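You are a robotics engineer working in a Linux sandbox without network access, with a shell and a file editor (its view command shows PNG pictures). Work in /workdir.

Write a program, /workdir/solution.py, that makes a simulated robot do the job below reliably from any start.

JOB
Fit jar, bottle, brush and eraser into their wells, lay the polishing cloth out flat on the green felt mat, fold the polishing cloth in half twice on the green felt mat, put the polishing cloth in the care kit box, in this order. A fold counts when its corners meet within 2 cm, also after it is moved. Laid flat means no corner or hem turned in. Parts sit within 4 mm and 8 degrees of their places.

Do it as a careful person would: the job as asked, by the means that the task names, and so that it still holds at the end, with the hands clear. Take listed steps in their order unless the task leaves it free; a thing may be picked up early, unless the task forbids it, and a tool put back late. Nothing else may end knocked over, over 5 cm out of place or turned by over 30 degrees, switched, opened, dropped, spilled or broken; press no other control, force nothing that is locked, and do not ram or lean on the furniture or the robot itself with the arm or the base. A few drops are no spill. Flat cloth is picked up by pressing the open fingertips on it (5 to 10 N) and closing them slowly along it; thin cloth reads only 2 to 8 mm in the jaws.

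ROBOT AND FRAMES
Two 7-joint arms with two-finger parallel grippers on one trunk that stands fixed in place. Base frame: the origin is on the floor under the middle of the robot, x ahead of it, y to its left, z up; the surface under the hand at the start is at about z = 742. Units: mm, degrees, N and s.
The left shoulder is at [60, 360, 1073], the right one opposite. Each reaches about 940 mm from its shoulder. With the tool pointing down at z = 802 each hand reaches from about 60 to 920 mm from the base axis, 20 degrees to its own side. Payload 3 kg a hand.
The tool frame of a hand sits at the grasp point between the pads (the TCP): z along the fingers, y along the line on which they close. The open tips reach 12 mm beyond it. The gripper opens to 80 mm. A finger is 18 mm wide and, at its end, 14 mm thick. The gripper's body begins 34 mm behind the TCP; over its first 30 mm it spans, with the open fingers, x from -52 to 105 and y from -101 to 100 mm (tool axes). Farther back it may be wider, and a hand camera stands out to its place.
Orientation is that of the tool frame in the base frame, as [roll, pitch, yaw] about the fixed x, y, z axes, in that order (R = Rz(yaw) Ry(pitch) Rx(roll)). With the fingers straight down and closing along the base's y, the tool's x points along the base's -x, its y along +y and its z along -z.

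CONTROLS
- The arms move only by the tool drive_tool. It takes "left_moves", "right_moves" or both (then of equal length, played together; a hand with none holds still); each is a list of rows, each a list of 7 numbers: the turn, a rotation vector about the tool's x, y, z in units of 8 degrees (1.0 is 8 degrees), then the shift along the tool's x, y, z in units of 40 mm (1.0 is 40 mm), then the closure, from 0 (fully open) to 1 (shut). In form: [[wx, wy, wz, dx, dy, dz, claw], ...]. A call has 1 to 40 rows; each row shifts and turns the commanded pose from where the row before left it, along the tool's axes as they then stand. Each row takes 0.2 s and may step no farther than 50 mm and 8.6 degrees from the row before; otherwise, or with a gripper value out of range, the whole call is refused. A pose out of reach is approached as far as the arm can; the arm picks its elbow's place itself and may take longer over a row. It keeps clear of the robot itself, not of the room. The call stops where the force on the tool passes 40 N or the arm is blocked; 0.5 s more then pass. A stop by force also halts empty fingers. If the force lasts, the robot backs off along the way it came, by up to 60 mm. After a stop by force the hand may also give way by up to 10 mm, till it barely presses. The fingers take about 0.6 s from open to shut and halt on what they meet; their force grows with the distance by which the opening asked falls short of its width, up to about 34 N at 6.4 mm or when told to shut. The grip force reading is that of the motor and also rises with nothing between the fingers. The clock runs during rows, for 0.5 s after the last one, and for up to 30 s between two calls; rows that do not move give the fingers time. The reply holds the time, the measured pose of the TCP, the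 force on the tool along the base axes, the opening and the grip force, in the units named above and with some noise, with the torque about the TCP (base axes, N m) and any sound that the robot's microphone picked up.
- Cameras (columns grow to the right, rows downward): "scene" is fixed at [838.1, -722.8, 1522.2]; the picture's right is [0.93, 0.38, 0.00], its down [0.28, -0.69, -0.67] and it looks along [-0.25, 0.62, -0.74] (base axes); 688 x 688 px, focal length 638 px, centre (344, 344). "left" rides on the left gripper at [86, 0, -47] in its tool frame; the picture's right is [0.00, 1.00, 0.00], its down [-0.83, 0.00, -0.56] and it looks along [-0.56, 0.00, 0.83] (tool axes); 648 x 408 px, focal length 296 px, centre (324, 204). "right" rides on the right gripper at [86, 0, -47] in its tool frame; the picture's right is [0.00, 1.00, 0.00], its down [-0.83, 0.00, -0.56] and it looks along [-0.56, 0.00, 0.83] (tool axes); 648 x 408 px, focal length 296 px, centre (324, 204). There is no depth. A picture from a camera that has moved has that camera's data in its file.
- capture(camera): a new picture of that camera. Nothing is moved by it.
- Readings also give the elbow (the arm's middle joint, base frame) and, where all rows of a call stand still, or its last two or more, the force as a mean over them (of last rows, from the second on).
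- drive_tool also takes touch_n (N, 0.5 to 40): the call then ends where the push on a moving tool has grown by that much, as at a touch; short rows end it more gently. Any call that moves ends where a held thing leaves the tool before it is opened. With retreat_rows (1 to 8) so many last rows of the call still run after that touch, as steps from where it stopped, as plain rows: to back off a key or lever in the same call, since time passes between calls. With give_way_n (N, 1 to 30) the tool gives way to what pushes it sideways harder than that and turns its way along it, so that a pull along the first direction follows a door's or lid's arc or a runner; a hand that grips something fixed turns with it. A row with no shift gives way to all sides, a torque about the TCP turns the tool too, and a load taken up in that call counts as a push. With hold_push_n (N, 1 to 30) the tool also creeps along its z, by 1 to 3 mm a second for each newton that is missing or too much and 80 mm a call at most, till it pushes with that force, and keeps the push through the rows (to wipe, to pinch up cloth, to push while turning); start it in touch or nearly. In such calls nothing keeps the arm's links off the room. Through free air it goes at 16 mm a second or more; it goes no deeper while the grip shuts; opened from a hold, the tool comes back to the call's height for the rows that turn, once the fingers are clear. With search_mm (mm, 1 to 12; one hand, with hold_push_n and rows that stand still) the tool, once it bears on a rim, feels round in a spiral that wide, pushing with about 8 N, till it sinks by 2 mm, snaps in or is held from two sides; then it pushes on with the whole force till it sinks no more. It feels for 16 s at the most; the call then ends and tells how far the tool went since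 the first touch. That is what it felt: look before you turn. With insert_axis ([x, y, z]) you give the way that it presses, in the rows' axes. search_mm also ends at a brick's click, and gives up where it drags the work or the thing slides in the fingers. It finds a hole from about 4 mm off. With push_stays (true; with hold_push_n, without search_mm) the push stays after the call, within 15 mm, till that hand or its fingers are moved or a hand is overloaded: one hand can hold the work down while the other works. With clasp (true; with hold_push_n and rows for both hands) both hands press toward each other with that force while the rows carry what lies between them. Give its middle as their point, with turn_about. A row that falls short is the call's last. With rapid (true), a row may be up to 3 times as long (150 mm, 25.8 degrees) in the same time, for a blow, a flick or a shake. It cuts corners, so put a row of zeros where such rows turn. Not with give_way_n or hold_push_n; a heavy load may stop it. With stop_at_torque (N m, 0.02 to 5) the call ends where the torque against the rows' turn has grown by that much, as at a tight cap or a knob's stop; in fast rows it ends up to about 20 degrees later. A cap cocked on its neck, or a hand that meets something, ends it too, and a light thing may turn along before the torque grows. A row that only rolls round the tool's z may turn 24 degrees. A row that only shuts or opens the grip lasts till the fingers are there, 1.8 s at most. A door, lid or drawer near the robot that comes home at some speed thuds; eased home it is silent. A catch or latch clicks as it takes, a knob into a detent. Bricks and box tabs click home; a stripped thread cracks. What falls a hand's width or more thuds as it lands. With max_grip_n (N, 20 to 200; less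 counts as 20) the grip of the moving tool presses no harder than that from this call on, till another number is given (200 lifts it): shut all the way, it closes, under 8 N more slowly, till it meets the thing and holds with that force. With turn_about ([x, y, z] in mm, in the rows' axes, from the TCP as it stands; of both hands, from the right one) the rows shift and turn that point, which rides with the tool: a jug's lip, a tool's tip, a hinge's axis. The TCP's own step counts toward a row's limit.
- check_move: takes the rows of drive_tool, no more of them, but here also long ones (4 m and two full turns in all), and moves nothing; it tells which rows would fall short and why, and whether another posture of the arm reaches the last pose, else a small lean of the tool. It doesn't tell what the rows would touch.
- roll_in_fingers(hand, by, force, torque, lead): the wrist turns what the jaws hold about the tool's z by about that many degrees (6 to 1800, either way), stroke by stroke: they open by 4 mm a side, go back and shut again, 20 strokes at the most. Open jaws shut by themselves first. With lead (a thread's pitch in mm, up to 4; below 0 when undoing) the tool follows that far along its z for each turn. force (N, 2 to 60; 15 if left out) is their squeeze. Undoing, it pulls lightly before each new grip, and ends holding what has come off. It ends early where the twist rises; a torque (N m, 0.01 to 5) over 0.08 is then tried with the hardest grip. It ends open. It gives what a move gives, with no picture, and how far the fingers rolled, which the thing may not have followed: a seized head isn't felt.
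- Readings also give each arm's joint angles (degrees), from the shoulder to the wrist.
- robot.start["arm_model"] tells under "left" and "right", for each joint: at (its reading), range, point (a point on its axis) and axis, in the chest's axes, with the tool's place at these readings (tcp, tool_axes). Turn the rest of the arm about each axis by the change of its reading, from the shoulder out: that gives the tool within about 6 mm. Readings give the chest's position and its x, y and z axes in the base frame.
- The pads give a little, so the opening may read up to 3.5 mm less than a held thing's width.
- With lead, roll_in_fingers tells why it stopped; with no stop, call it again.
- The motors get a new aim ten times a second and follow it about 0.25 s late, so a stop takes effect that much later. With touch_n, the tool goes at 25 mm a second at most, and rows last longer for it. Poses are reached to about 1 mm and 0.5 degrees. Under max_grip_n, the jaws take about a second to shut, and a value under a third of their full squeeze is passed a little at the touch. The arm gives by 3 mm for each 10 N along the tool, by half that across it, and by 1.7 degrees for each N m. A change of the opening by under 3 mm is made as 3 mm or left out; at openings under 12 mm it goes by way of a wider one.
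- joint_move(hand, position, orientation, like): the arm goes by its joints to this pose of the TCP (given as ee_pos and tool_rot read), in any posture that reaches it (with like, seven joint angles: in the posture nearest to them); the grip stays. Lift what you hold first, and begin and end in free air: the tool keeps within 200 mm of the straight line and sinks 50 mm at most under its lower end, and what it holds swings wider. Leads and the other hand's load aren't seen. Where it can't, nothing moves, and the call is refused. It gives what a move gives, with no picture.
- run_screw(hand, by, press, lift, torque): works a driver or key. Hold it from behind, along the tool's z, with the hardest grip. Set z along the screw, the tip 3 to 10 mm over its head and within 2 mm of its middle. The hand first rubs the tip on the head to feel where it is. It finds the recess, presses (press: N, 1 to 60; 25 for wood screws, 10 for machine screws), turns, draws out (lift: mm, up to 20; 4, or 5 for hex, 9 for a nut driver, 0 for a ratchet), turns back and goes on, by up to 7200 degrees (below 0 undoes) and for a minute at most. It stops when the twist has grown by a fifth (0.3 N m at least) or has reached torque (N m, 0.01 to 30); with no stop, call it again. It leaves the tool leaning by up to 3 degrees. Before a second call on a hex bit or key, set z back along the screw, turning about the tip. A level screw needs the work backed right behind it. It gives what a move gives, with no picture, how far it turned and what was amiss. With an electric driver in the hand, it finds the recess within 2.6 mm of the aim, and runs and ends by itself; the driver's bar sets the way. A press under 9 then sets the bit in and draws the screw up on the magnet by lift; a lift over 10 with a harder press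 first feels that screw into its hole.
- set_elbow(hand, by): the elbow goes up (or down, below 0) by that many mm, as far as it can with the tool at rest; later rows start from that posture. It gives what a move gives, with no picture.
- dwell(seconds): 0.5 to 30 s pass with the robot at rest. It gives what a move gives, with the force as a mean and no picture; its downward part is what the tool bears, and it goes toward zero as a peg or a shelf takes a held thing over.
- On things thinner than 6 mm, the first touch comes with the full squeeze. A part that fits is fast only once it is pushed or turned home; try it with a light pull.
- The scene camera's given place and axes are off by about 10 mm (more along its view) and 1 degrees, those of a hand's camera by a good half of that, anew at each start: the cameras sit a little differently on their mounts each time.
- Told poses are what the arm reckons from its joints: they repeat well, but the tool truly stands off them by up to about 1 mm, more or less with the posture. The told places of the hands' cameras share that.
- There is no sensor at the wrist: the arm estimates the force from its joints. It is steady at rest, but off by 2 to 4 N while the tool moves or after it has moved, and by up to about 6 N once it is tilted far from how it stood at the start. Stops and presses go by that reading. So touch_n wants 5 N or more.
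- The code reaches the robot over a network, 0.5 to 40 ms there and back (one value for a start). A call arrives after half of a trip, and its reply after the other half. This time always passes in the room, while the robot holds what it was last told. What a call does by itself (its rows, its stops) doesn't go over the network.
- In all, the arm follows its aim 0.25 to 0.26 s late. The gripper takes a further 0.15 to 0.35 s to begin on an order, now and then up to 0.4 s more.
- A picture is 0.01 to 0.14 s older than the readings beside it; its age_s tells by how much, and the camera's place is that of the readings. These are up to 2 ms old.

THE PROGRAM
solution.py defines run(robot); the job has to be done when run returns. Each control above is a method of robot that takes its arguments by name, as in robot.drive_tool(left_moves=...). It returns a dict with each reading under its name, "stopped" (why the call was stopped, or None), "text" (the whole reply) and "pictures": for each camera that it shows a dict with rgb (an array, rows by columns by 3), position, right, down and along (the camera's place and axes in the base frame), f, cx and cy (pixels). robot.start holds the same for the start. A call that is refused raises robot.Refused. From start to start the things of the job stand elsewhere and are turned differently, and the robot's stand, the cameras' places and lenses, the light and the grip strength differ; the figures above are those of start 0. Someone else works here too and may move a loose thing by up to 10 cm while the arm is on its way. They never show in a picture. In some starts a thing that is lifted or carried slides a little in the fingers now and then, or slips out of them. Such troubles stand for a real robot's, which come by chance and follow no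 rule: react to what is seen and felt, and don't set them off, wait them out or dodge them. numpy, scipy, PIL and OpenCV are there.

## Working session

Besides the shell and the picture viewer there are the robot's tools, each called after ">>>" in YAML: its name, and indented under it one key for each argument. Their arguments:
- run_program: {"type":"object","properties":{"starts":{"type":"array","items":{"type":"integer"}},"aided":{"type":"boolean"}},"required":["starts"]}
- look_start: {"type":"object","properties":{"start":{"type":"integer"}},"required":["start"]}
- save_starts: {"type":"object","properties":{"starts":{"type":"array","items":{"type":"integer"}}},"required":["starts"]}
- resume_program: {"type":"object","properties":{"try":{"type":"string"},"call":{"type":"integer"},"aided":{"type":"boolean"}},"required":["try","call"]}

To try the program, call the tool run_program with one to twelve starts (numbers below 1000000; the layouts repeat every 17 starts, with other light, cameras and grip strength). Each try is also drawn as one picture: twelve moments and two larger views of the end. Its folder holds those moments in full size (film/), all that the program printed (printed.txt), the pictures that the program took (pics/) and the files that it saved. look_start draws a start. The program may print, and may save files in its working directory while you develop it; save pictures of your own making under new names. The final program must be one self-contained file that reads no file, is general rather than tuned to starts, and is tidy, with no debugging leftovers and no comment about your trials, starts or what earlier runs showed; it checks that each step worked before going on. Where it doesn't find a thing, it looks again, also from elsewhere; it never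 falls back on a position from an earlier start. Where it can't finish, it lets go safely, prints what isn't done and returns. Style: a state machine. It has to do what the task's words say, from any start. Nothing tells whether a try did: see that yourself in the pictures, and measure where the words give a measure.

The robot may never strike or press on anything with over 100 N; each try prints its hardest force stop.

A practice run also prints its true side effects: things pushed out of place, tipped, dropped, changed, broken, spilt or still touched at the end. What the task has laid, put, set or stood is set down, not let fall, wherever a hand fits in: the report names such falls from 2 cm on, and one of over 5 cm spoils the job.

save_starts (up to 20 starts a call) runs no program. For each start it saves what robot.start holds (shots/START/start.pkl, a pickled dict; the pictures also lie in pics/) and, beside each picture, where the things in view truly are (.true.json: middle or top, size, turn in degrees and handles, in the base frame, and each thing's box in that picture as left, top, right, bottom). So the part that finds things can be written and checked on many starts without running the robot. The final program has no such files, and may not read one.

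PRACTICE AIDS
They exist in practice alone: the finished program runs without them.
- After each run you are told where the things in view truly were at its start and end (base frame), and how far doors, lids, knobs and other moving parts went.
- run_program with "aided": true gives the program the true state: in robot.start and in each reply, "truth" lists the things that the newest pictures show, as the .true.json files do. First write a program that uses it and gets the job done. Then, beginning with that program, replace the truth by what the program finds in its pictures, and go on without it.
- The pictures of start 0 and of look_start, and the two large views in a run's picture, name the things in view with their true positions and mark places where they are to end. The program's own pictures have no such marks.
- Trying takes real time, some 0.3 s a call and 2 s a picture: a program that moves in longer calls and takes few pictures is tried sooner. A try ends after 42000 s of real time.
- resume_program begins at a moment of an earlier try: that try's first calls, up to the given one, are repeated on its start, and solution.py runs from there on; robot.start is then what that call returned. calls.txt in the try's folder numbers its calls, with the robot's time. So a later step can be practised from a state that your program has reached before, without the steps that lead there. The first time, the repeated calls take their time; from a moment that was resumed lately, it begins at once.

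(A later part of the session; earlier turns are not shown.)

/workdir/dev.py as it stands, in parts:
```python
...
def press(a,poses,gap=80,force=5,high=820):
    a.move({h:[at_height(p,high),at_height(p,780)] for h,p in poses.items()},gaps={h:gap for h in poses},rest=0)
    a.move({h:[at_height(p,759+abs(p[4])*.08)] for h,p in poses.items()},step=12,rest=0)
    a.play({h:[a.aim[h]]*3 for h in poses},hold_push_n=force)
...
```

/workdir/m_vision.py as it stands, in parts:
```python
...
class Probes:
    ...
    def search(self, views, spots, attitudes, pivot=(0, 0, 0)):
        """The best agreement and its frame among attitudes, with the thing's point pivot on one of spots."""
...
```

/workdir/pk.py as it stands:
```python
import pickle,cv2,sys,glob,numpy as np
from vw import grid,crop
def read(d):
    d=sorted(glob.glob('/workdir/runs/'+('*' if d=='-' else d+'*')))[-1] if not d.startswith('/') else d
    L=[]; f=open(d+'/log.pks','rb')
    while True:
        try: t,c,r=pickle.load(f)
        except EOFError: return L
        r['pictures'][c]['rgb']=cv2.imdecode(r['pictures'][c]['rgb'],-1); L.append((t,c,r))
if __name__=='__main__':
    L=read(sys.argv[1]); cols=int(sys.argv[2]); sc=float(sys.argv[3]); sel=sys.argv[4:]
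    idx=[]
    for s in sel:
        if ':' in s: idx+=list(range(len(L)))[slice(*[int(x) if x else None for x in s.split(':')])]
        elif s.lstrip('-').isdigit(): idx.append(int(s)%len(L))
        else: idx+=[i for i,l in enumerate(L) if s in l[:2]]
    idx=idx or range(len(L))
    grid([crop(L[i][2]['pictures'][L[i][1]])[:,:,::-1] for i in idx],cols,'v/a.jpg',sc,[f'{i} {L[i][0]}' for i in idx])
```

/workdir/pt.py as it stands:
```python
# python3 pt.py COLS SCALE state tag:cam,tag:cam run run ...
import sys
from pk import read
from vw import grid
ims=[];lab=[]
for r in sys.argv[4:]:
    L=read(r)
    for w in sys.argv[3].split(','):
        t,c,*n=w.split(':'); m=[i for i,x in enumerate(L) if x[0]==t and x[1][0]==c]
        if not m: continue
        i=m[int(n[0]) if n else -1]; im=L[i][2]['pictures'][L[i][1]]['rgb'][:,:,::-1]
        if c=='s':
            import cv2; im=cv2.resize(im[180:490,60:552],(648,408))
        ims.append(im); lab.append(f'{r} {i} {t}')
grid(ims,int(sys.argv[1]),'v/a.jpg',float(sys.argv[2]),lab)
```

View /workdir/v/a.jpg

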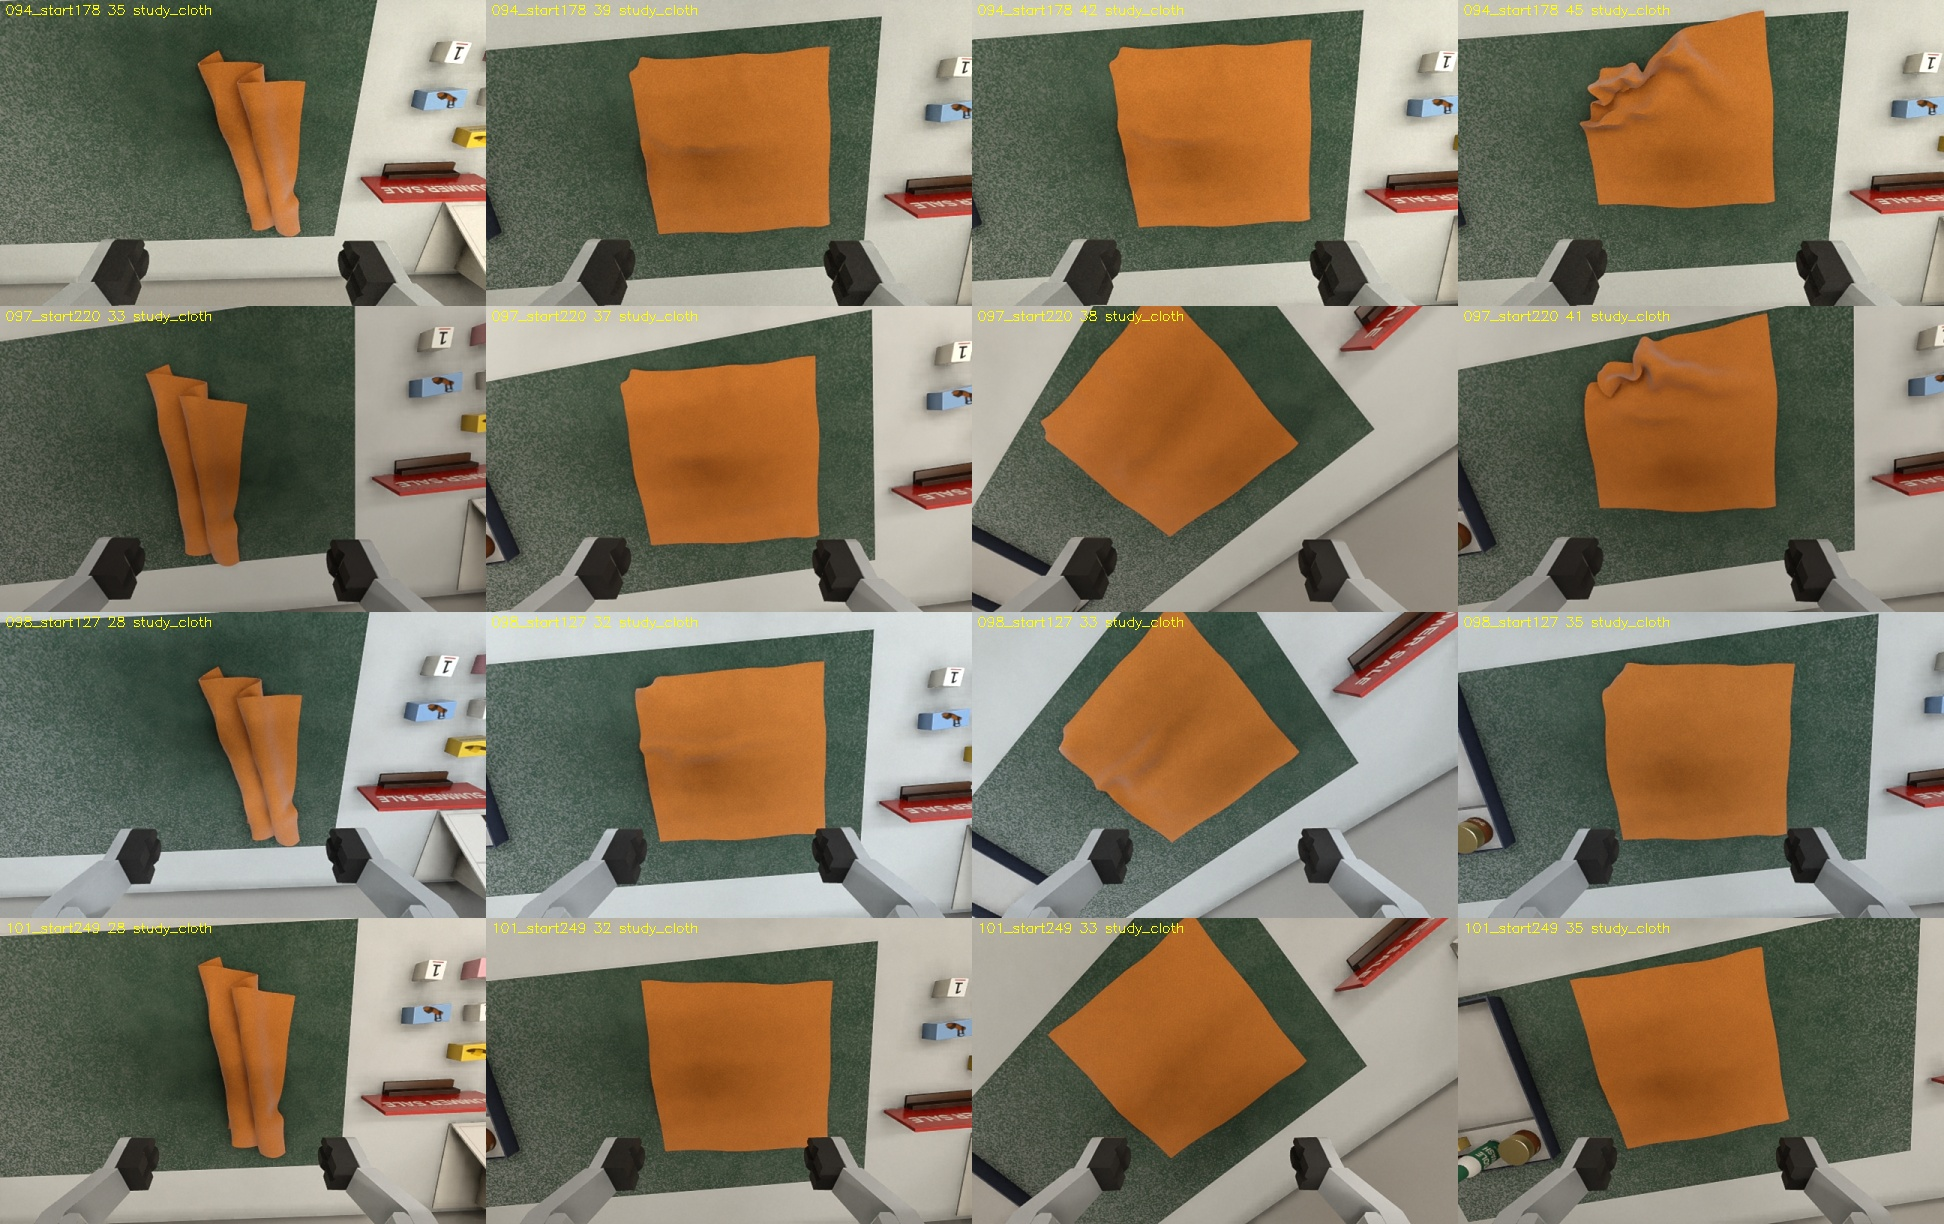

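```bash
cd /workdir && cat > sm1.py <<'E'
import sys,glob,re,numpy as np
rows=[]
for d in sorted(sum([glob.glob('/workdir/runs/'+r+'*') for r in sys.argv[1:]],[])):
    try: L=open(d+'/trace.txt').read().split('\n')
    except: continue
    n=int(d.split('start')[-1]); st='';cur=None;S=[];press=[];pv=None
    for l in L:
        if l.startswith('=='):
            if st=='study_cloth' and cur is not None: S.append(cur)
            st=l.split()[1]
            if st in('fold_once','centre_cloth','free_corner'): break
        m=re.match(r'\s+truth polishing cloth (\[\[.*\]\])(.*)',l)
        if m: cur=np.array(eval(m[1]))
        g=re.search(r'\| (.) (\[.*?\]) (\[.*?\]) F(\[.*?\])',l)
        if st=='smooth_cloth' and g and len(S)==1 and eval(g[2])[2]<761: press.append((g[1],eval(g[2]),eval(g[3]),eval(g[4])))
    if len(S)<3 or len(press)<3: continue
    D=lambda C,i,j:np.linalg.norm(C[i]-C[j])
    u=(S[0][2]-S[0][1])[:2]; u=u/np.linalg.norm(u); p=np.array(press[-2][1][:2])-S[0][1][:2]; q=press[-1]
    v=[l[l.find('VARIANT')+11:] for l in open(d+'/printed.txt').read().split('\n') if 'VARIANT' in l and 'aside' in l]
    rows.append((n%17,'%s L%2d %s press u%.0f v%.0f yaw %.0f pitch %.0f F%.0f way %.0f,%.0f | c1c2 %.0f c0c1 %.0f z%d | then %.0f %.0f %.0f %.0f shear %.0f %s %s'%(d[-12:].replace('start',''),n%17,q[0],p@u,np.cross([*u,0],[*p,0])[2],press[-2][2][2],q[2][1],q[3][2],*(np.subtract(q[1],press[-2][1])[:2]),D(S[1],1,2),D(S[1],0,1),S[1][1,2],D(S[2],0,1),D(S[2],1,2),D(S[2],2,3),D(S[2],3,0),D(S[2],0,2)-D(S[2],1,3),'TUCK' if min(D(S[2],0,1),D(S[2],1,2))<290 else '',*(v or ['']))))
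for _,r in sorted(rows): print(r)
E
python3 sm1.py 088 092 093 094 095 096 097 098 099 100 101
```

```text
092_153 L 0 l press u133 v3 yaw 102 pitch -0 F5 way -50,-389 | c1c2 285 c0c1 201 z743 | then 299 301 307 293 shear -21  
093_170 L 0 l press u136 v3 yaw 101 pitch -0 F9 way -50,-386 | c1c2 284 c0c1 116 z743 | then 298 300 306 294 shear -19  
095_187 L 0 l press u135 v1 yaw 102 pitch 0 F5 way -51,-386 | c1c2 286 c0c1 118 z743 | then 298 300 305 293 shear -21  
096_204 L 0 l press u135 v0 yaw 102 pitch -0 F6 way -49,-387 | c1c2 280 c0c1 238 z743 | then 298 302 307 295 shear -17  
098_119 L 0 l press u134 v3 yaw 102 pitch 0 F7 way -49,-387 | c1c2 283 c0c1 113 z743 | then 298 300 305 293 shear -20  
099_221 L 0 l press u134 v2 yaw 101 pitch 0 F6 way -49,-387 | c1c2 285 c0c1 199 z743 | then 300 302 306 293 shear -21  
100_238 L 0 l press u134 v3 yaw 102 pitch -0 F5 way -52,-386 | c1c2 283 c0c1 200 z743 | then 299 303 307 294 shear -18  
101_255 L 0 l press u134 v3 yaw 101 pitch -0 F6 way -53,-387 | c1c2 284 c0c1 111 z743 | then 297 300 304 294 shear -19  
088_137 L 1 l press u136 v3 yaw 88 pitch -0 F6 way -61,-349 | c1c2 287 c0c1 207 z743 | then 299 300 307 291 shear -21  
092_154 L 1 l press u136 v5 yaw 87 pitch -0 F8 way -61,-349 | c1c2 287 c0c1 210 z743 | then 300 300 307 291 shear -23  
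093_171 L 1 l press u137 v4 yaw 88 pitch -0 F7 way -62,-349 | c1c2 286 c0c1 208 z743 | then 298 300 307 292 shear -21  
095_188 L 1 l press u137 v5 yaw 87 pitch -0 F7 way -62,-349 | c1c2 286 c0c1 208 z743 | then 299 299 306 294 shear -21  
096_205 L 1 l press u137 v4 yaw 87 pitch -0 F5 way -63,-349 | c1c2 285 c0c1 204 z743 | then 299 300 307 291 shear -23  
099_222 L 1 l press u135 v3 yaw 88 pitch 0 F6 way -60,-348 | c1c2 284 c0c1 203 z743 | then 299 300 307 294 shear -21  
100_239 L 1 l press u137 v4 yaw 87 pitch -0 F8 way -64,-348 | c1c2 286 c0c1 209 z743 | then 298 299 307 291 shear -23  
101_256 L 1 l press u135 v3 yaw 88 pitch 0 F6 way -64,-348 | c1c2 286 c0c1 203 z743 | then 299 301 307 294 shear -22  
088_138 L 2 l press u135 v5 yaw 96 pitch 10 F7 way -21,-395 | c1c2 284 c0c1 203 z743 | then 299 303 307 294 shear -14  
092_155 L 2 l press u136 v4 yaw 96 pitch 10 F2 way -22,-396 | c1c2 286 c0c1 204 z743 | then 299 302 305 292 shear -19  
099_223 L 2 l press u136 v4 yaw 96 pitch 10 F8 way -20,-395 | c1c2 287 c0c1 206 z743 | then 299 301 306 292 shear -18  
100_240 L 2 l press u136 v4 yaw 95 pitch 10 F5 way -27,-395 | c1c2 286 c0c1 203 z743 | then 299 300 307 293 shear -19  
088_139 L 3 l press u135 v0 yaw 96 pitch -0 F7 way -51,-322 | c1c2 285 c0c1 199 z743 | then 299 301 306 293 shear -22  
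092_156 L 3 l press u136 v0 yaw 96 pitch 0 F5 way -51,-323 | c1c2 284 c0c1 200 z743 | then 300 301 307 291 shear -22  
094_173 L 3 l press u134 v2 yaw 96 pitch 0 F5 way -55,-325 | c1c2 283 c0c1 198 z743 | then 299 300 306 291 shear -24  
096_207 L 3 l press u137 v0 yaw 97 pitch 0 F6 way -52,-322 | c1c2 282 c0c1 195 z743 | then 300 300 305 292 shear -21  
099_224 L 3 l press u135 v1 yaw 96 pitch -0 F10 way -52,-320 | c1c2 284 c0c1 200 z743 | then 300 300 307 291 shear -21  
100_241 L 3 l press u135 v1 yaw 96 pitch 0 F5 way -56,-322 | c1c2 284 c0c1 198 z743 | then 300 301 306 291 shear -21  
095_191 L 4 l press u136 v4 yaw 98 pitch 10 F9 way -32,-368 | c1c2 287 c0c1 207 z743 | then 299 301 307 295 shear -17  
099_225 L 4 l press u136 v4 yaw 98 pitch 10 F9 way -34,-368 | c1c2 286 c0c1 203 z743 | then 298 301 307 299 shear -14  
100_242 L 4 l press u135 v4 yaw 98 pitch 10 F6 way -36,-369 | c1c2 286 c0c1 205 z743 | then 301 302 306 294 shear -18  
088_141 L 5 l press u133 v5 yaw 90 pitch -0 F4 way -30,-382 | c1c2 287 c0c1 206 z743 | then 300 301 306 293 shear -19  
092_158 L 5 l press u134 v4 yaw 90 pitch -0 F7 way -30,-380 | c1c2 286 c0c1 204 z743 | then 300 301 306 294 shear -18  
094_175 L 5 l press u134 v3 yaw 90 pitch -0 F6 way -34,-379 | c1c2 285 c0c1 206 z743 | then 299 300 307 295 shear -19  
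095_192 L 5 l press u133 v3 yaw 90 pitch -0 F5 way -32,-378 | c1c2 286 c0c1 205 z743 | then 300 300 307 293 shear -19  
097_209 L 5 l press u134 v6 yaw 90 pitch -0 F6 way -35,-381 | c1c2 286 c0c1 205 z743 | then 299 301 307 293 shear -19  
098_124 L 5 l press u132 v6 yaw 91 pitch -0 F9 way -31,-381 | c1c2 288 c0c1 207 z743 | then 299 301 307 293 shear -19  
099_226 L 5 l press u135 v4 yaw 90 pitch 0 F3 way -35,-380 | c1c2 284 c0c1 206 z743 | then 299 300 307 294 shear -19  
100_243 L 5 l press u132 v4 yaw 90 pitch -0 F5 way -36,-380 | c1c2 286 c0c1 204 z743 | then 299 302 307 294 shear -21  
098_125 L 6 l press u133 v4 yaw 89 pitch 10 F7 way -22,-363 | c1c2 286 c0c1 204 z743 | then 301 303 305 291 shear -19  
100_244 L 6 l press u134 v4 yaw 89 pitch 10 F8 way -26,-362 | c1c2 277 c0c1 210 z743 | then 299 301 306 294 shear -14  
092_160 L 7 l press u137 v4 yaw 93 pitch 10 F7 way -62,-380 | c1c2 287 c0c1 209 z743 | then 299 301 307 291 shear -21  
094_177 L 7 l press u137 v4 yaw 92 pitch 10 F4 way -66,-380 | c1c2 284 c0c1 203 z743 | then 299 300 307 291 shear -21  
097_211 L 7 l press u134 v3 yaw 92 pitch 10 F5 way -63,-381 | c1c2 287 c0c1 207 z743 | then 300 301 306 292 shear -21  
099_228 L 7 l press u137 v4 yaw 92 pitch 10 F5 way -63,-379 | c1c2 285 c0c1 205 z743 | then 299 300 306 291 shear -21  
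088_144 L 8 l press u135 v3 yaw 108 pitch -0 F7 way -66,-383 | c1c2 285 c0c1 199 z743 | then 299 301 306 293 shear -21  
094_178 L 8 l press u137 v2 yaw 108 pitch 0 F4 way -70,-383 | c1c2 262 c0c1 85 z743 | then 279 277 306 293 shear 13 TUCK 
095_195 L 8 l press u138 v4 yaw 107 pitch 0 F9 way -66,-384 | c1c2 284 c0c1 202 z743 | then 300 301 307 295 shear -18  
097_212 L 8 l press u138 v4 yaw 107 pitch -1 F8 way -67,-383 | c1c2 283 c0c1 200 z743 | then 299 301 306 294 shear -19  
098_127 L 8 l press u136 v2 yaw 107 pitch 0 F4 way -66,-384 | c1c2 259 c0c1 95 z743 | then 287 254 306 291 shear 22 TUCK 
098_212 L 8 l press u137 v4 yaw 108 pitch -1 F8 way -64,-384 | c1c2 284 c0c1 200 z743 | then 300 301 306 294 shear -20  
099_229 L 8 l press u138 v2 yaw 108 pitch -0 F8 way -67,-383 | c1c2 282 c0c1 195 z743 | then 300 302 307 293 shear -19  
088_146 L10 l press u134 v4 yaw 94 pitch -0 F7 way -55,-349 | c1c2 284 c0c1 200 z743 | then 299 301 307 294 shear -20  
093_163 L10 l press u133 v3 yaw 94 pitch -0 F6 way -55,-349 | c1c2 280 c0c1 230 z743 | then 300 302 306 294 shear -19  
094_180 L10 l press u133 v4 yaw 94 pitch -0 F8 way -60,-349 | c1c2 285 c0c1 201 z743 | then 297 302 307 301 shear -13  
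096_197 L10 l press u134 v4 yaw 94 pitch 0 F7 way -56,-349 | c1c2 285 c0c1 200 z743 | then 299 299 306 295 shear -20  
097_214 L10 l press u135 v2 yaw 94 pitch 0 F2 way -58,-349 | c1c2 275 c0c1 146 z743 | then 300 301 306 295 shear -16  
098_112 L10 l press u134 v4 yaw 94 pitch -0 F9 way -57,-350 | c1c2 283 c0c1 198 z743 | then 299 301 307 295 shear -21  
101_248 L10 l press u134 v6 yaw 94 pitch -1 F10 way -59,-350 | c1c2 284 c0c1 203 z743 | then 299 301 306 294 shear -19  
088_147 L11 l press u138 v2 yaw 100 pitch -0 F8 way -45,-370 | c1c2 285 c0c1 204 z743 | then 300 300 306 292 shear -21  
093_164 L11 l press u137 v3 yaw 100 pitch -0 F5 way -46,-368 | c1c2 285 c0c1 200 z743 | then 300 302 306 293 shear -20  
094_181 L11 l press u136 v2 yaw 100 pitch -0 F8 way -51,-367 | c1c2 286 c0c1 199 z743 | then 300 302 307 292 shear -22  
096_198 L11 l press u137 v3 yaw 99 pitch -0 F9 way -48,-369 | c1c2 284 c0c1 202 z743 | then 299 300 307 292 shear -21  
097_215 L11 l press u137 v2 yaw 99 pitch -0 F9 way -47,-368 | c1c2 286 c0c1 203 z743 | then 299 302 306 292 shear -19  
099_232 L11 l press u137 v1 yaw 100 pitch 0 F5 way -45,-371 | c1c2 286 c0c1 199 z743 | then 300 302 306 292 shear -19  
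101_249 L11 l press u137 v2 yaw 99 pitch -0 F9 way -51,-369 | c1c2 286 c0c1 203 z743 | then 300 302 306 292 shear -21  
088_148 L12 l press u137 v5 yaw 86 pitch 10 F10 way -44,-372 | c1c2 285 c0c1 208 z743 | then 300 303 309 293 shear -19  
093_165 L12 l press u138 v3 yaw 86 pitch 10 F4 way -43,-372 | c1c2 285 c0c1 204 z743 | then 299 302 306 293 shear -19  
094_182 L12 l press u136 v5 yaw 86 pitch 10 F8 way -45,-372 | c1c2 285 c0c1 202 z743 | then 300 299 306 293 shear -19  
096_199 L12 l press u137 v4 yaw 86 pitch 10 F6 way -46,-370 | c1c2 285 c0c1 204 z743 | then 299 299 306 294 shear -19  
097_216 L12 l press u134 v3 yaw 86 pitch 10 F4 way -44,-371 | c1c2 284 c0c1 203 z743 | then 298 303 305 295 shear -16  
098_216 L12 l press u136 v4 yaw 86 pitch 10 F4 way -43,-372 | c1c2 285 c0c1 205 z743 | then 299 300 307 294 shear -19  
094_183 L13 l press u137 v-0 yaw 110 pitch 10 F6 way -36,-369 | c1c2 283 c0c1 198 z743 | then 300 303 306 292 shear -20  
096_200 L13 l press u139 v2 yaw 110 pitch 10 F6 way -32,-371 | c1c2 283 c0c1 198 z743 | then 299 302 306 292 shear -19  
097_217 L13 l press u137 v1 yaw 110 pitch 10 F6 way -31,-370 | c1c2 283 c0c1 197 z743 | then 300 302 306 292 shear -19  
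101_251 L13 l press u138 v1 yaw 110 pitch 10 F10 way -35,-373 | c1c2 286 c0c1 199 z743 | then 299 303 305 293 shear -19  
092_150 L14 r press u134 v3 yaw -85 pitch 0 F9 way -22,-346 | c1c2 285 c0c1 201 z743 | then 296 305 309 302 shear -8  
094_184 L14 r press u136 v2 yaw -85 pitch 0 F8 way -27,-346 | c1c2 285 c0c1 202 z743 | then 299 301 306 293 shear -20  
096_201 L14 r press u135 v3 yaw -85 pitch 0 F7 way -22,-347 | c1c2 286 c0c1 203 z743 | then 300 303 306 292 shear -21  
097_218 L14 r press u136 v4 yaw -85 pitch 0 F6 way -23,-348 | c1c2 286 c0c1 203 z743 | then 301 302 307 291 shear -21  
100_235 L14 r press u135 v4 yaw -85 pitch 0 F5 way -25,-348 | c1c2 287 c0c1 203 z743 | then 300 301 306 291 shear -21  
101_252 L14 r press u137 v2 yaw -85 pitch 0 F6 way -26,-346 | c1c2 284 c0c1 201 z743 | then 300 304 308 291 shear -21  
092_151 L15 l press u134 v5 yaw 91 pitch -0 F9 way -53,-324 | c1c2 288 c0c1 203 z743 | then 299 302 306 293 shear -20  
093_168 L15 l press u136 v4 yaw 92 pitch -0 F5 way -54,-324 | c1c2 287 c0c1 207 z743 | then 298 301 306 294 shear -20  
095_185 L15 l press u136 v3 yaw 91 pitch 0 F6 way -53,-325 | c1c2 287 c0c1 203 z743 | then 300 300 306 293 shear -19  
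096_202 L15 l press u135 v5 yaw 92 pitch -0 F9 way -52,-324 | c1c2 287 c0c1 202 z743 | then 299 301 307 295 shear -21  
097_219 L15 l press u135 v5 yaw 92 pitch -0 F9 way -53,-323 | c1c2 287 c0c1 202 z743 | then 299 300 306 294 shear -21  
098_117 L15 l press u136 v4 yaw 91 pitch -0 F4 way -54,-325 | c1c2 288 c0c1 204 z743 | then 299 301 308 294 shear -21  
100_236 L15 l press u135 v2 yaw 92 pitch -0 F7 way -57,-323 | c1c2 286 c0c1 201 z743 | then 300 300 307 295 shear -22  
101_253 L15 l press u135 v5 yaw 91 pitch -0 F8 way -56,-325 | c1c2 288 c0c1 204 z743 | then 298 301 307 294 shear -21  
093_169 L16 r press u137 v1 yaw -86 pitch 0 F7 way -70,-282 | c1c2 285 c0c1 201 z743 | then 300 302 307 292 shear -21  
095_186 L16 r press u139 v0 yaw -86 pitch 0 F7 way -73,-282 | c1c2 282 c0c1 198 z743 | then 300 303 308 294 shear -19  
098_220 L16 r press u138 v-0 yaw -86 pitch 0 F4 way -72,-282 | c1c2 284 c0c1 199 z743 | then 300 302 307 292 shear -22  
100_237 L16 r press u136 v2 yaw -86 pitch 0 F7 way -73,-284 | c1c2 284 c0c1 201 z743 | then 300 303 308 294 shear -19  
101_254 L16 r press u140 v1 yaw -86 pitch 0 F8 way -77,-282 | c1c2 282 c0c1 201 z743 | then 300 304 306 291 shear -22  
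```

```bash
cd /workdir && for r in 094_start178 098_start127 097_start220 097_start214 095_start195 088_start144 101_start246 101_start255 100_start238; do echo $r; grep -A14 -m1 '^== smooth_cloth' runs/$r/trace.txt | grep '^#' | grep -v pic | tail -4 | cut -c1-150; done; python3 pt.py 3 1 study_cloth:r:0 094_start178 098_start127 097_start220 097_start214 095_start195 101_start255
```

```text
094_start178
#131 t=173.1 real 14 n=16   | l [683.1, -91.3, 756.7] [179.9, 0.0, 90.0] F[-1.3, 3.2, 3.5] o79.8 g0
#132 t=174.2 real 3 n=2   | l [682.0, -92.0, 804.5] [-179.8, 0.2, 89.9] F[-1.4, -0.2, -1.8] o80.1 g0
#133 t=175.5 real 1 n=4   | l [682.5, -91.9, 890.7] [-179.7, 0.2, 89.9] F[-1.1, -1.0, -2.1] o80.1 g0
#134 t=178.9 real 3 n=14   | l [431.0, 420.1, 999.9] [179.8, 0.1, 179.9] F[-0.6, -1.2, -1.5] o80.1 g0
098_start127
#112 t=145.5 real 9 n=16   | l [685.9, -92.2, 756.9] [179.9, 0.3, 90.0] F[1.3, 2.7, 4.1] o79.8 g0
#113 t=146.5 real 2 n=2   | l [685.0, -92.3, 804.4] [-179.8, 0.2, 89.8] F[0.4, -0.9, -1.1] o80.0 g0
#114 t=147.8 real 1 n=4   | l [685.5, -92.2, 891.4] [-179.8, 0.3, 89.8] F[0.2, 0.3, 0.9] o80.0 g0
#115 t=151.9 real 2 n=14   | l [429.9, 419.9, 1000.2] [180.0, 0.1, 180.0] F[1.6, -1.6, -1.6] o80.0 g0
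097_start220
#127 t=162.7 real 5 n=4   | r [699.3, 91.5, 759.0] [179.6, 0.3, -86.0] F[1.5, 0.0, 8.3] o79.7 g0
#128 t=165.6 real 12 n=12   | r [627.3, -189.7, 756.7] [-179.5, 0.2, -89.7] F[-0.3, 0.9, 6.8] o79.9 g0
#129 t=166.5 real 2 n=2   | r [626.2, -192.4, 803.0] [179.7, -0.1, -90.0] F[0.5, -0.7, 0.9] o79.9 g0
#130 t=167.8 real 1 n=4   | r [626.8, -192.3, 889.9] [179.9, 0.0, -90.0] F[-1.9, -1.4, -0.6] o79.9 g0
097_start214
#127 t=155.5 real 11 n=15   | l [626.5, -142.7, 756.4] [179.4, 0.0, 90.1] F[2.1, 1.2, 2.5] o79.9 g0
#128 t=156.4 real 2 n=2   | l [625.2, -142.3, 804.3] [179.8, 0.2, 89.9] F[1.7, 1.6, -1.9] o79.9 g0
#129 t=157.7 real 1 n=4   | l [625.6, -142.6, 891.1] [179.8, 0.2, 89.9] F[2.2, 1.5, -0.8] o79.9 g0
#130 t=161.4 real 2 n=15   | l [430.6, 420.5, 1001.0] [180.0, -0.4, 179.8] F[2.4, -1.0, 0.6] o79.9 g0
095_start195
#134 t=167.2 real 14 n=16   | l [687.6, -90.1, 757.5] [179.7, 0.1, 89.7] F[-0.5, 2.0, 9.2] o79.8 g0
#135 t=168.1 real 3 n=2   | l [686.9, -91.2, 802.7] [-179.9, 0.0, 89.6] F[0.6, -0.9, -0.3] o80.1 g0
#136 t=169.4 real 1 n=4   | l [687.1, -91.1, 890.9] [180.0, 0.1, 89.7] F[0.5, -0.9, -0.7] o80.1 g0
#137 t=172.7 real 2 n=14   | l [428.4, 418.3, 1000.2] [180.0, 0.0, -179.8] F[-0.2, -1.2, -0.1] o80.1 g0
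088_start144
#164 t=223.3 real 43 n=16   | l [684.8, -90.4, 756.8] [179.6, -0.2, 90.0] F[0.9, 2.5, 7.1] o80.0 g0
#165 t=224.3 real 7 n=2   | l [683.5, -91.3, 803.0] [179.9, 0.0, 90.0] F[1.1, -0.9, 0.0] o80.0 g0
#166 t=225.6 real 3 n=4   | l [683.8, -91.7, 890.7] [179.9, 0.0, 90.0] F[0.9, -0.5, 1.2] o80.0 g0
#167 t=229.1 real 9 n=14   | l [432.3, 421.2, 999.6] [-179.9, -0.2, 179.9] F[0.3, -0.3, 0.9] o80.0 g0
101_start246
#115 t=153.5 real 12 n=16   | l [683.3, -90.7, 756.9] [179.8, -0.4, 90.1] F[0.2, 2.5, 4.6] o80.0 g0
#116 t=154.4 real 2 n=2   | l [683.0, -91.8, 803.6] [-179.8, -0.1, 90.0] F[-0.9, -0.2, -2.9] o80.0 g0
#117 t=155.8 real 1 n=4   | l [683.6, -92.1, 890.6] [-179.8, -0.1, 90.0] F[0.9, 0.5, -3.0] o80.0 g0
#118 t=159.1 real 3 n=14   | l [431.1, 420.8, 998.3] [-179.7, 0.1, 179.8] F[-0.4, 0.1, -1.4] o80.0 g0
101_start255
#131 t=177.0 real 12 n=16   | l [630.8, -90.3, 757.1] [179.7, -0.2, 90.0] F[0.5, 5.2, 5.5] o80.0 g0
#132 t=177.9 real 2 n=2   | l [628.7, -91.2, 804.1] [179.8, 0.0, 89.9] F[-0.4, 1.6, -1.8] o80.0 g0
#133 t=179.3 real 1 n=4   | l [628.8, -91.3, 891.1] [179.8, 0.0, 89.9] F[2.1, 1.4, -1.0] o80.0 g0
#134 t=182.6 real 2 n=14   | l [430.7, 419.8, 999.4] [179.9, -0.2, -180.0] F[0.5, -0.3, -1.8] o80.0 g0
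100_start238
#143 t=186.6 real 11 n=16   | l [632.2, -89.8, 755.9] [179.9, -0.4, 90.4] F[-0.5, 0.6, 5.4] o79.9 g0
#144 t=187.5 real 3 n=2   | l [631.2, -90.3, 801.2] [-179.7, -0.3, 90.3] F[-1.0, -0.3, 0.3] o79.9 g0
#145 t=188.8 real 1 n=4   | l [630.9, -91.2, 888.4] [-179.9, -0.2, 90.2] F[-1.4, -2.4, 0.5] o79.9 g0
#146 t=192.2 real 2 n=14   | l [430.9, 420.7, 1000.8] [-179.9, 0.3, 179.9] F[-1.3, -0.9, 0.4] o79.9 g0
```

View /workdir/v/a.jpg

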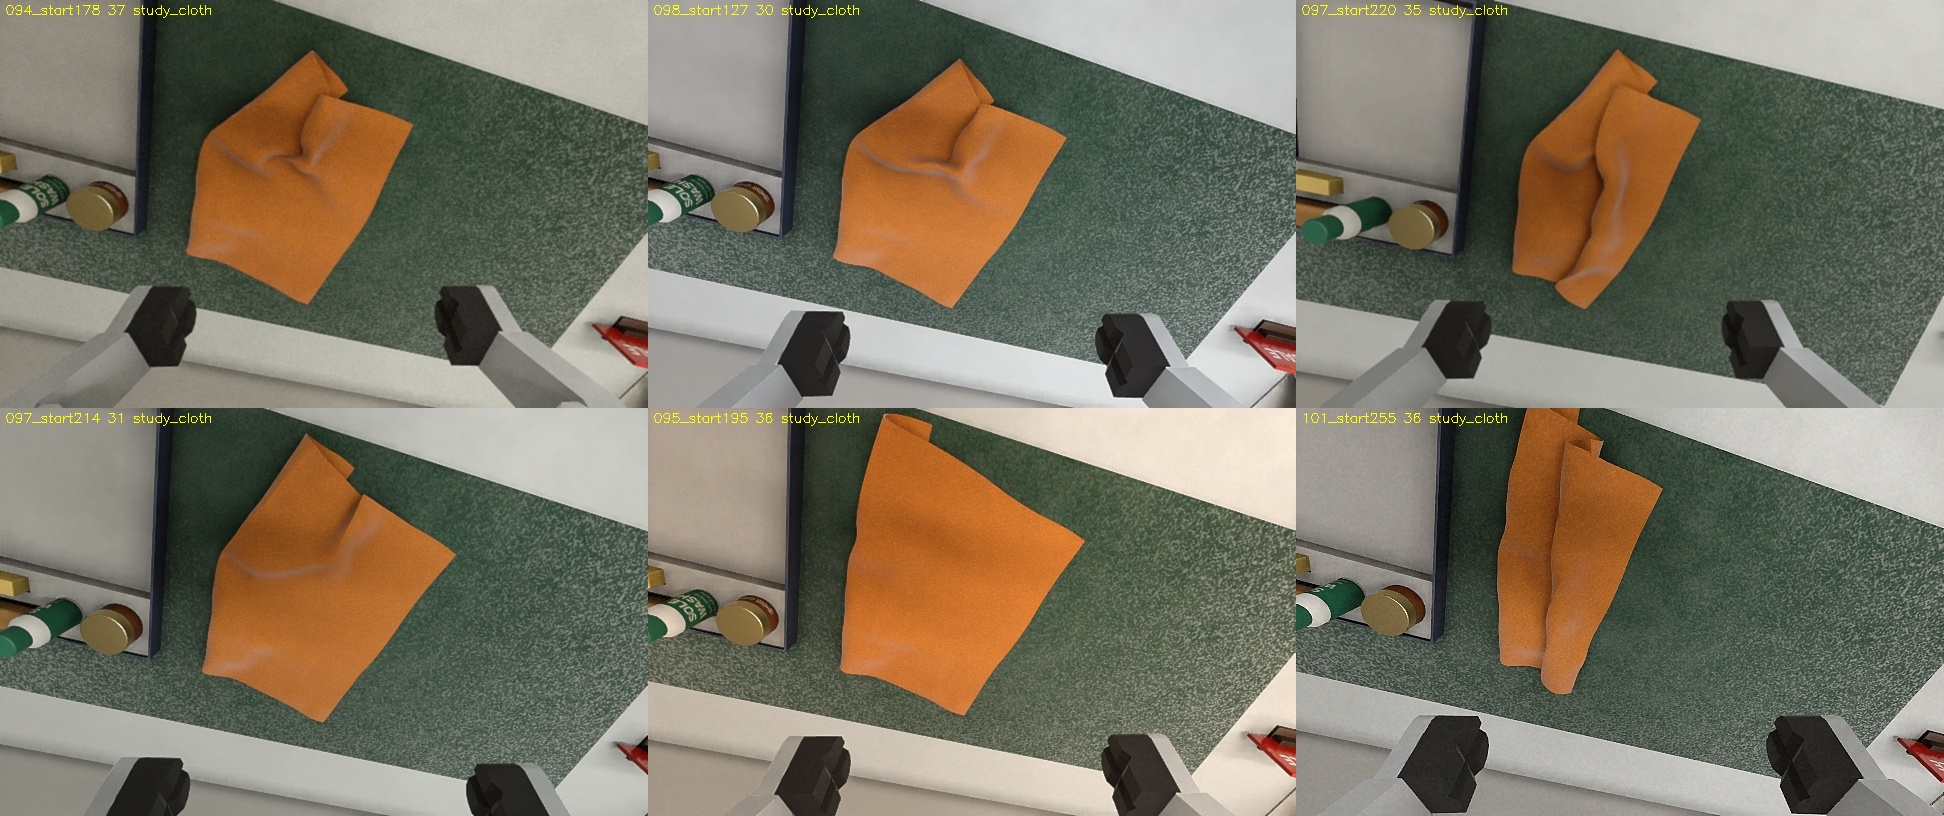

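```bash
cd /workdir && tail -22 runs/093_start171/trace.txt | cut -c1-420; cat runs/093_start171/printed.txt | tail -5; tail -5 runs/093_start171/calls.txt | cut -c1-400; grep -h -A9 '^== check_packet' runs/101_start24[56]/trace.txt | cut -c1-200; grep -h -A22 '^== jog_packet' runs/101_start2{45,46,54}/trace.txt | grep -v truth | cut -c1-200
```

```text
#251 pic 62 right over
     truth polishing cloth [[653, 260, 743], [656, 222, 757], [660, 225, 764], [659, 268, 744]] 0.25 780.0
   @ over [[653, 260, 743], [656, 222, 757], [660, 225, 764], [659, 268, 744]] 780.0 o [4.9, 3.8] [652, 229, 772]
#252 t=333.6 real 7 n=6   | l [652.1, 239.5, 774.7] [160.2, 9.8, 0.1] F[-0.2, -0.7, 2.3] o28.9 g0 | r [540.9, 253.0, 775.3] [-160.1, 20.9, -179.9] F[1.0, -0.3, 0.3] o29.3 g0 right hand out of reach, approached as far as the arm can: row 3 (row 3: the arm is stretched; short by 5.0 mm and 0.0 degrees)
#253 pic 63 left open
     truth polishing cloth [[653, 261, 743], [646, 236, 778], [648, 235, 781], [659, 269, 744]] 0.25 784.0
   @ open [[653, 261, 743], [646, 236, 778], [648, 235, 781], [659, 269, 744]] 784.0 o [28.9] [652, 240, 775]
#254 t=334.8 real 5 n=3   | l [651.9, 240.0, 814.7] [160.3, 9.8, 0.2] F[-0.9, 0.0, 0.3] o50.2 g0 | r [540.8, 253.3, 814.8] [-160.1, 20.9, -179.9] F[-0.6, -0.8, 2.2] o50.2 g0
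#255 pic 64 left risen
     truth polishing cloth [[653, 261, 743], [652, 254, 764], [660, 272, 746], [659, 269, 744]] 0.27 771.0
#256 pic 65 right risen
   @ risen [[653, 261, 743], [652, 254, 764], [660, 272, 746], [659, 269, 744]] 771.0 o [50.2, 50.2] [652, 240, 815]
#257 t=336.0 real 1 n=4   | l [652.6, 226.2, 811.0] [166.6, 10.2, 0.0] F[0.8, 1.0, 2.0] o20.9 g0 | r [541.3, 250.9, 814.2] [-161.2, 20.8, 179.7] F[1.4, -0.9, 1.0] o26.2 g0 right hand out of reach, approached as far as the arm can: row 1 (row 1: joint 4 at its end (1 is at the shoulder); short by 16.0 mm and 5.0 degrees)
#258 t=336.8 real 1 n=5   | l [651.9, 220.6, 802.9] [169.3, 9.9, 0.0] F[-1.4, 3.0, 2.5] o8.0 g0 | r [541.9, 250.0, 813.5] [-161.5, 20.8, 179.6] F[0.2, -0.4, 0.5] o8.4 g0 right hand out of reach, approached as far as the arm can: row 1 (row 1: joint 4 at its end (1 is at the shoulder); short by 13.0 mm and 4.0 degrees)
#259 t=338.2 real 1 n=20   | l [651.7, 219.8, 800.3] [169.8, 9.9, 0.0] F[-0.5, 0.8, 2.2] o5.7 g0 | r [542.6, 250.8, 812.2] [-161.6, 20.9, 179.6] F[-1.4, 0.8, -0.7] o6.8 g0 right hand out of reach, approached as far as the arm can: row 1 (row 1: joint 4 at its end (1 is at the shoulder); short by 3.0 mm and 1.0 degrees)
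#260 pic 66 left pat
     truth polishing cloth [[653, 261, 743], [652, 254, 764], [660, 272, 746], [659, 269, 744]] 0.27 771.0
   @ pat [[653, 261, 743], [652, 254, 764], [660, 272, 746], [659, 269, 744]] 771.0 o [5.7] [652, 220, 800]
#261 t=339.7 real 1 n=4   | l [652.1, 219.7, 890.5] [169.8, 9.9, 0.0] F[0.4, 0.6, 0.3] o5.7 g0 | r [543.6, 252.1, 889.9] [-161.4, 20.6, 179.7] F[2.1, 0.9, 1.0] o6.8 g0
#262 t=343.5 real 3 n=24   | l [641.9, 228.2, 895.3] [170.5, 9.5, 8.0] F[0.0, 0.2, 1.4] o79.4 g0 | r [544.1, 252.3, 890.2] [-161.5, 20.5, 179.6] F[0.5, 0.4, -0.2] o79.8 g0 right hand out of reach, approached as far as the arm can: row 1 (row 1: joint 4 at its end (1 is at the shoulder); short by 33.0 mm and 1.0 degrees)
#263 t=344.2 real 1 n=23   | l [632.5, 236.7, 900.2] [170.7, 9.0, 15.8] F[0.6, -1.5, 0.8] o79.4 g0 | r [544.3, 251.5, 890.2] [-161.5, 20.5, 179.7] F[0.5, -0.1, 1.0] o79.8 g0 right hand out of reach, approached as far as the arm can: row 1 (row 1: joint 4 at its end (1 is at the shoulder); short by 32.0 mm and 1.0 degrees)
#264 t=345.5 real 1 n=4   | l [633.0, 237.7, 1000.3] [170.6, 9.1, 15.7] F[-0.7, 0.3, 1.4] o79.4 g0
stand_part inspect_part inspect_part smooth_cloth smooth_cloth centre_cloth fold_once fold_twice VARIANT 171 tilt 20 right depth 35
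Stopped: row 1 steps farther than a row can; nothing moved.
Not done: fold it a second time, put it in the box.
260 338.2 s capture
261 339.7 s drive_tool
262 343.5 s drive_tool
263 344.2 s drive_tool
264 345.5 s drive_tool
== check_packet  (after call 257)
#258 t=375.4 real 1 n=3   | r [591.0, -346.3, 890.5] [179.7, 0.0, 134.7] F[0.5, 0.5, -0.7] o59.9 g0
#259 t=377.6 real 1 n=8   | r [626.5, -370.5, 999.8] [-179.9, -20.1, 179.5] F[1.3, 0.3, -2.4] o80.1 g0
#260 pic 54 right check_packet
     truth polishing cloth [[516, -271, 747], [524, -272, 759], [516, -273, 757], [516, -271, 749]] 0.25 770.0
     truth care kit box [616, -370, 746]
     truth care kit box [655, -370, 755]
   cpu 0.5
== check_parts  (after call 260)
#261 t=378.8 real 1 n=1   | r [626.5, -370.5, 999.7] [-179.9, -20.0, 179.4] F[1.4, 0.4, -2.4] o80.1 g0
--
== check_packet  (after call 249)
#250 t=362.5 real 1 n=3   | r [654.3, -255.6, 889.8] [179.8, -0.1, 134.8] F[0.2, 1.0, 0.4] o60.2 g0
#251 t=364.6 real 1 n=8   | r [677.1, -267.6, 1000.0] [179.9, -20.1, -175.6] F[0.2, -0.1, -1.2] o80.0 g0
#252 pic 55 right check_packet
     truth polishing cloth [[569, -170, 747], [573, -171, 758], [569, -172, 751], [566, -171, 749]] 0.27 764.0
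     truth care kit box [666, -270, 746]
     truth care kit box [705, -270, 755]
   cpu 0.1
== check_parts  (after call 252)
#253 t=365.5 real 1 n=1   | r [677.3, -267.6, 1000.2] [179.9, -20.0, -175.7] F[0.1, -0.3, -1.2] o80.0 g0
== jog_packet  (after call 248)
#249 t=360.5 real 0 n=1   | r [690.0, -444.8, 896.1] [-180.0, -15.2, -49.6] F[0.3, 0.8, -1.3] o24.1 g0
#250 t=364.6 real 2 n=18   | r [624.3, -370.2, 999.4] [-179.9, -20.1, 179.3] F[1.5, -0.3, -2.4] o80.1 g0
#251 pic 53 right jog_packet
#252 t=365.5 real 1 n=1   | r [624.4, -370.4, 999.4] [-179.9, -20.1, 179.4] F[1.4, -0.4, -2.5] o80.1 g0
#253 t=367.4 real 1 n=7   | r [646.2, -391.1, 890.2] [179.9, -0.2, 143.7] F[-0.7, -0.6, -0.6] o59.9 g0
#254 t=368.9 real 2 n=5   | r [645.9, -391.0, 773.1] [179.9, -0.2, 143.8] F[0.9, -1.2, -0.8] o59.9 g0
#255 t=370.3 real 6 n=4   | r [646.1, -391.0, 762.6] [179.8, -0.1, 143.9] F[0.4, 0.7, 2.6] o59.9 g0
#256 t=373.0 real 18 n=11   | r [591.3, -346.2, 762.1] [179.7, 0.0, 134.7] F[3.5, -0.7, 2.4] o59.9 g0
#257 t=374.3 real 5 n=4   | r [590.5, -346.1, 821.7] [179.7, 0.0, 134.7] F[-0.2, 1.2, -1.4] o59.9 g0
   cpu 0.2
== check_packet  (after call 257)
#258 t=375.4 real 1 n=3   | r [591.0, -346.3, 890.5] [179.7, 0.0, 134.7] F[0.5, 0.5, -0.7] o59.9 g0
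#259 t=377.6 real 1 n=8   | r [626.5, -370.5, 999.8] [-179.9, -20.1, 179.5] F[1.3, 0.3, -2.4] o80.1 g0
#260 pic 54 right check_packet
   cpu 0.5
== check_parts  (after call 260)
--
== jog_packet  (after call 240)
#241 t=348.1 real 1 n=1   | r [741.5, -345.6, 891.9] [179.5, -15.1, -49.6] F[-0.2, 0.7, 0.6] o23.7 g0
#242 t=352.0 real 3 n=17   | r [676.9, -268.7, 1001.1] [180.0, -19.8, -175.5] F[-1.2, 1.0, -1.4] o80.0 g0
#243 pic 54 right jog_packet
#244 t=352.9 real 1 n=1   | r [677.0, -268.5, 1000.9] [180.0, -19.8, -175.4] F[-1.0, 1.0, -1.3] o80.0 g0
#245 t=354.8 real 1 n=7   | r [698.0, -290.0, 890.0] [179.7, -0.2, 145.2] F[-0.5, 1.7, 1.3] o60.2 g0
#246 t=356.4 real 2 n=5   | r [698.4, -289.8, 772.7] [179.7, -0.2, 145.3] F[0.2, 0.9, 0.9] o60.2 g0
#247 t=357.7 real 5 n=4   | r [698.9, -289.2, 763.5] [179.5, 0.0, 145.3] F[-1.0, 0.5, 7.5] o59.8 g0
#248 t=360.0 real 11 n=9   | r [655.9, -255.9, 763.5] [179.6, 0.0, 134.7] F[4.0, -2.8, 5.2] o60.2 g0
#249 t=361.4 real 4 n=4   | r [653.8, -255.8, 820.9] [179.8, -0.1, 134.8] F[1.0, -0.5, 0.8] o60.2 g0
   cpu 0.1
== check_packet  (after call 249)
#250 t=362.5 real 1 n=3   | r [654.3, -255.6, 889.8] [179.8, -0.1, 134.8] F[0.2, 1.0, 0.4] o60.2 g0
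#251 t=364.6 real 1 n=8   | r [677.1, -267.6, 1000.0] [179.9, -20.1, -175.6] F[0.2, -0.1, -1.2] o80.0 g0
#252 pic 55 right check_packet
   cpu 0.1
== check_parts  (after call 252)
--
== jog_packet  (after call 247)
#248 t=349.0 real 0 n=1   | r [691.6, -442.8, 893.9] [-179.9, -15.3, -50.0] F[1.4, 0.1, 0.9] o23.9 g0
#249 t=353.1 real 3 n=18   | r [625.6, -369.5, 1001.0] [179.7, -20.1, 179.6] F[0.7, 0.8, -0.1] o80.0 g0
#250 pic 55 right jog_packet
#251 t=354.0 real 0 n=1   | r [625.6, -369.5, 1000.8] [179.7, -20.2, 179.7] F[1.0, 0.8, -0.2] o80.0 g0
#252 t=356.1 real 1 n=8   | r [650.7, -390.4, 889.8] [179.8, 0.3, 133.2] F[-1.1, 0.5, 2.1] o59.9 g0
#253 t=357.6 real 2 n=5   | r [651.1, -391.0, 773.4] [179.8, 0.3, 133.3] F[1.1, -0.6, 1.6] o59.9 g0
#254 t=359.0 real 6 n=4   | r [651.7, -390.6, 762.8] [179.6, 0.4, 133.4] F[-1.0, -1.5, 4.9] o59.9 g0
#255 t=361.9 real 15 n=12   | r [593.2, -346.0, 762.4] [179.7, 0.2, 134.6] F[2.1, -3.5, 5.4] o60.0 g0
#256 t=363.2 real 4 n=4   | r [591.8, -345.2, 821.1] [179.8, 0.0, 134.7] F[1.3, -0.7, 2.7] o59.9 g0
   cpu 0.1
== check_packet  (after call 256)
#257 t=364.4 real 1 n=3   | r [591.6, -344.3, 890.2] [179.8, 0.0, 134.7] F[0.4, -1.9, 1.7] o59.9 g0
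#258 t=366.5 real 2 n=8   | r [626.3, -369.1, 999.8] [-179.9, -19.9, 179.6] F[0.0, 0.4, 2.1] o80.0 g0
#259 pic 56 right check_packet
   cpu 0.1
== check_parts  (after call 259)
```

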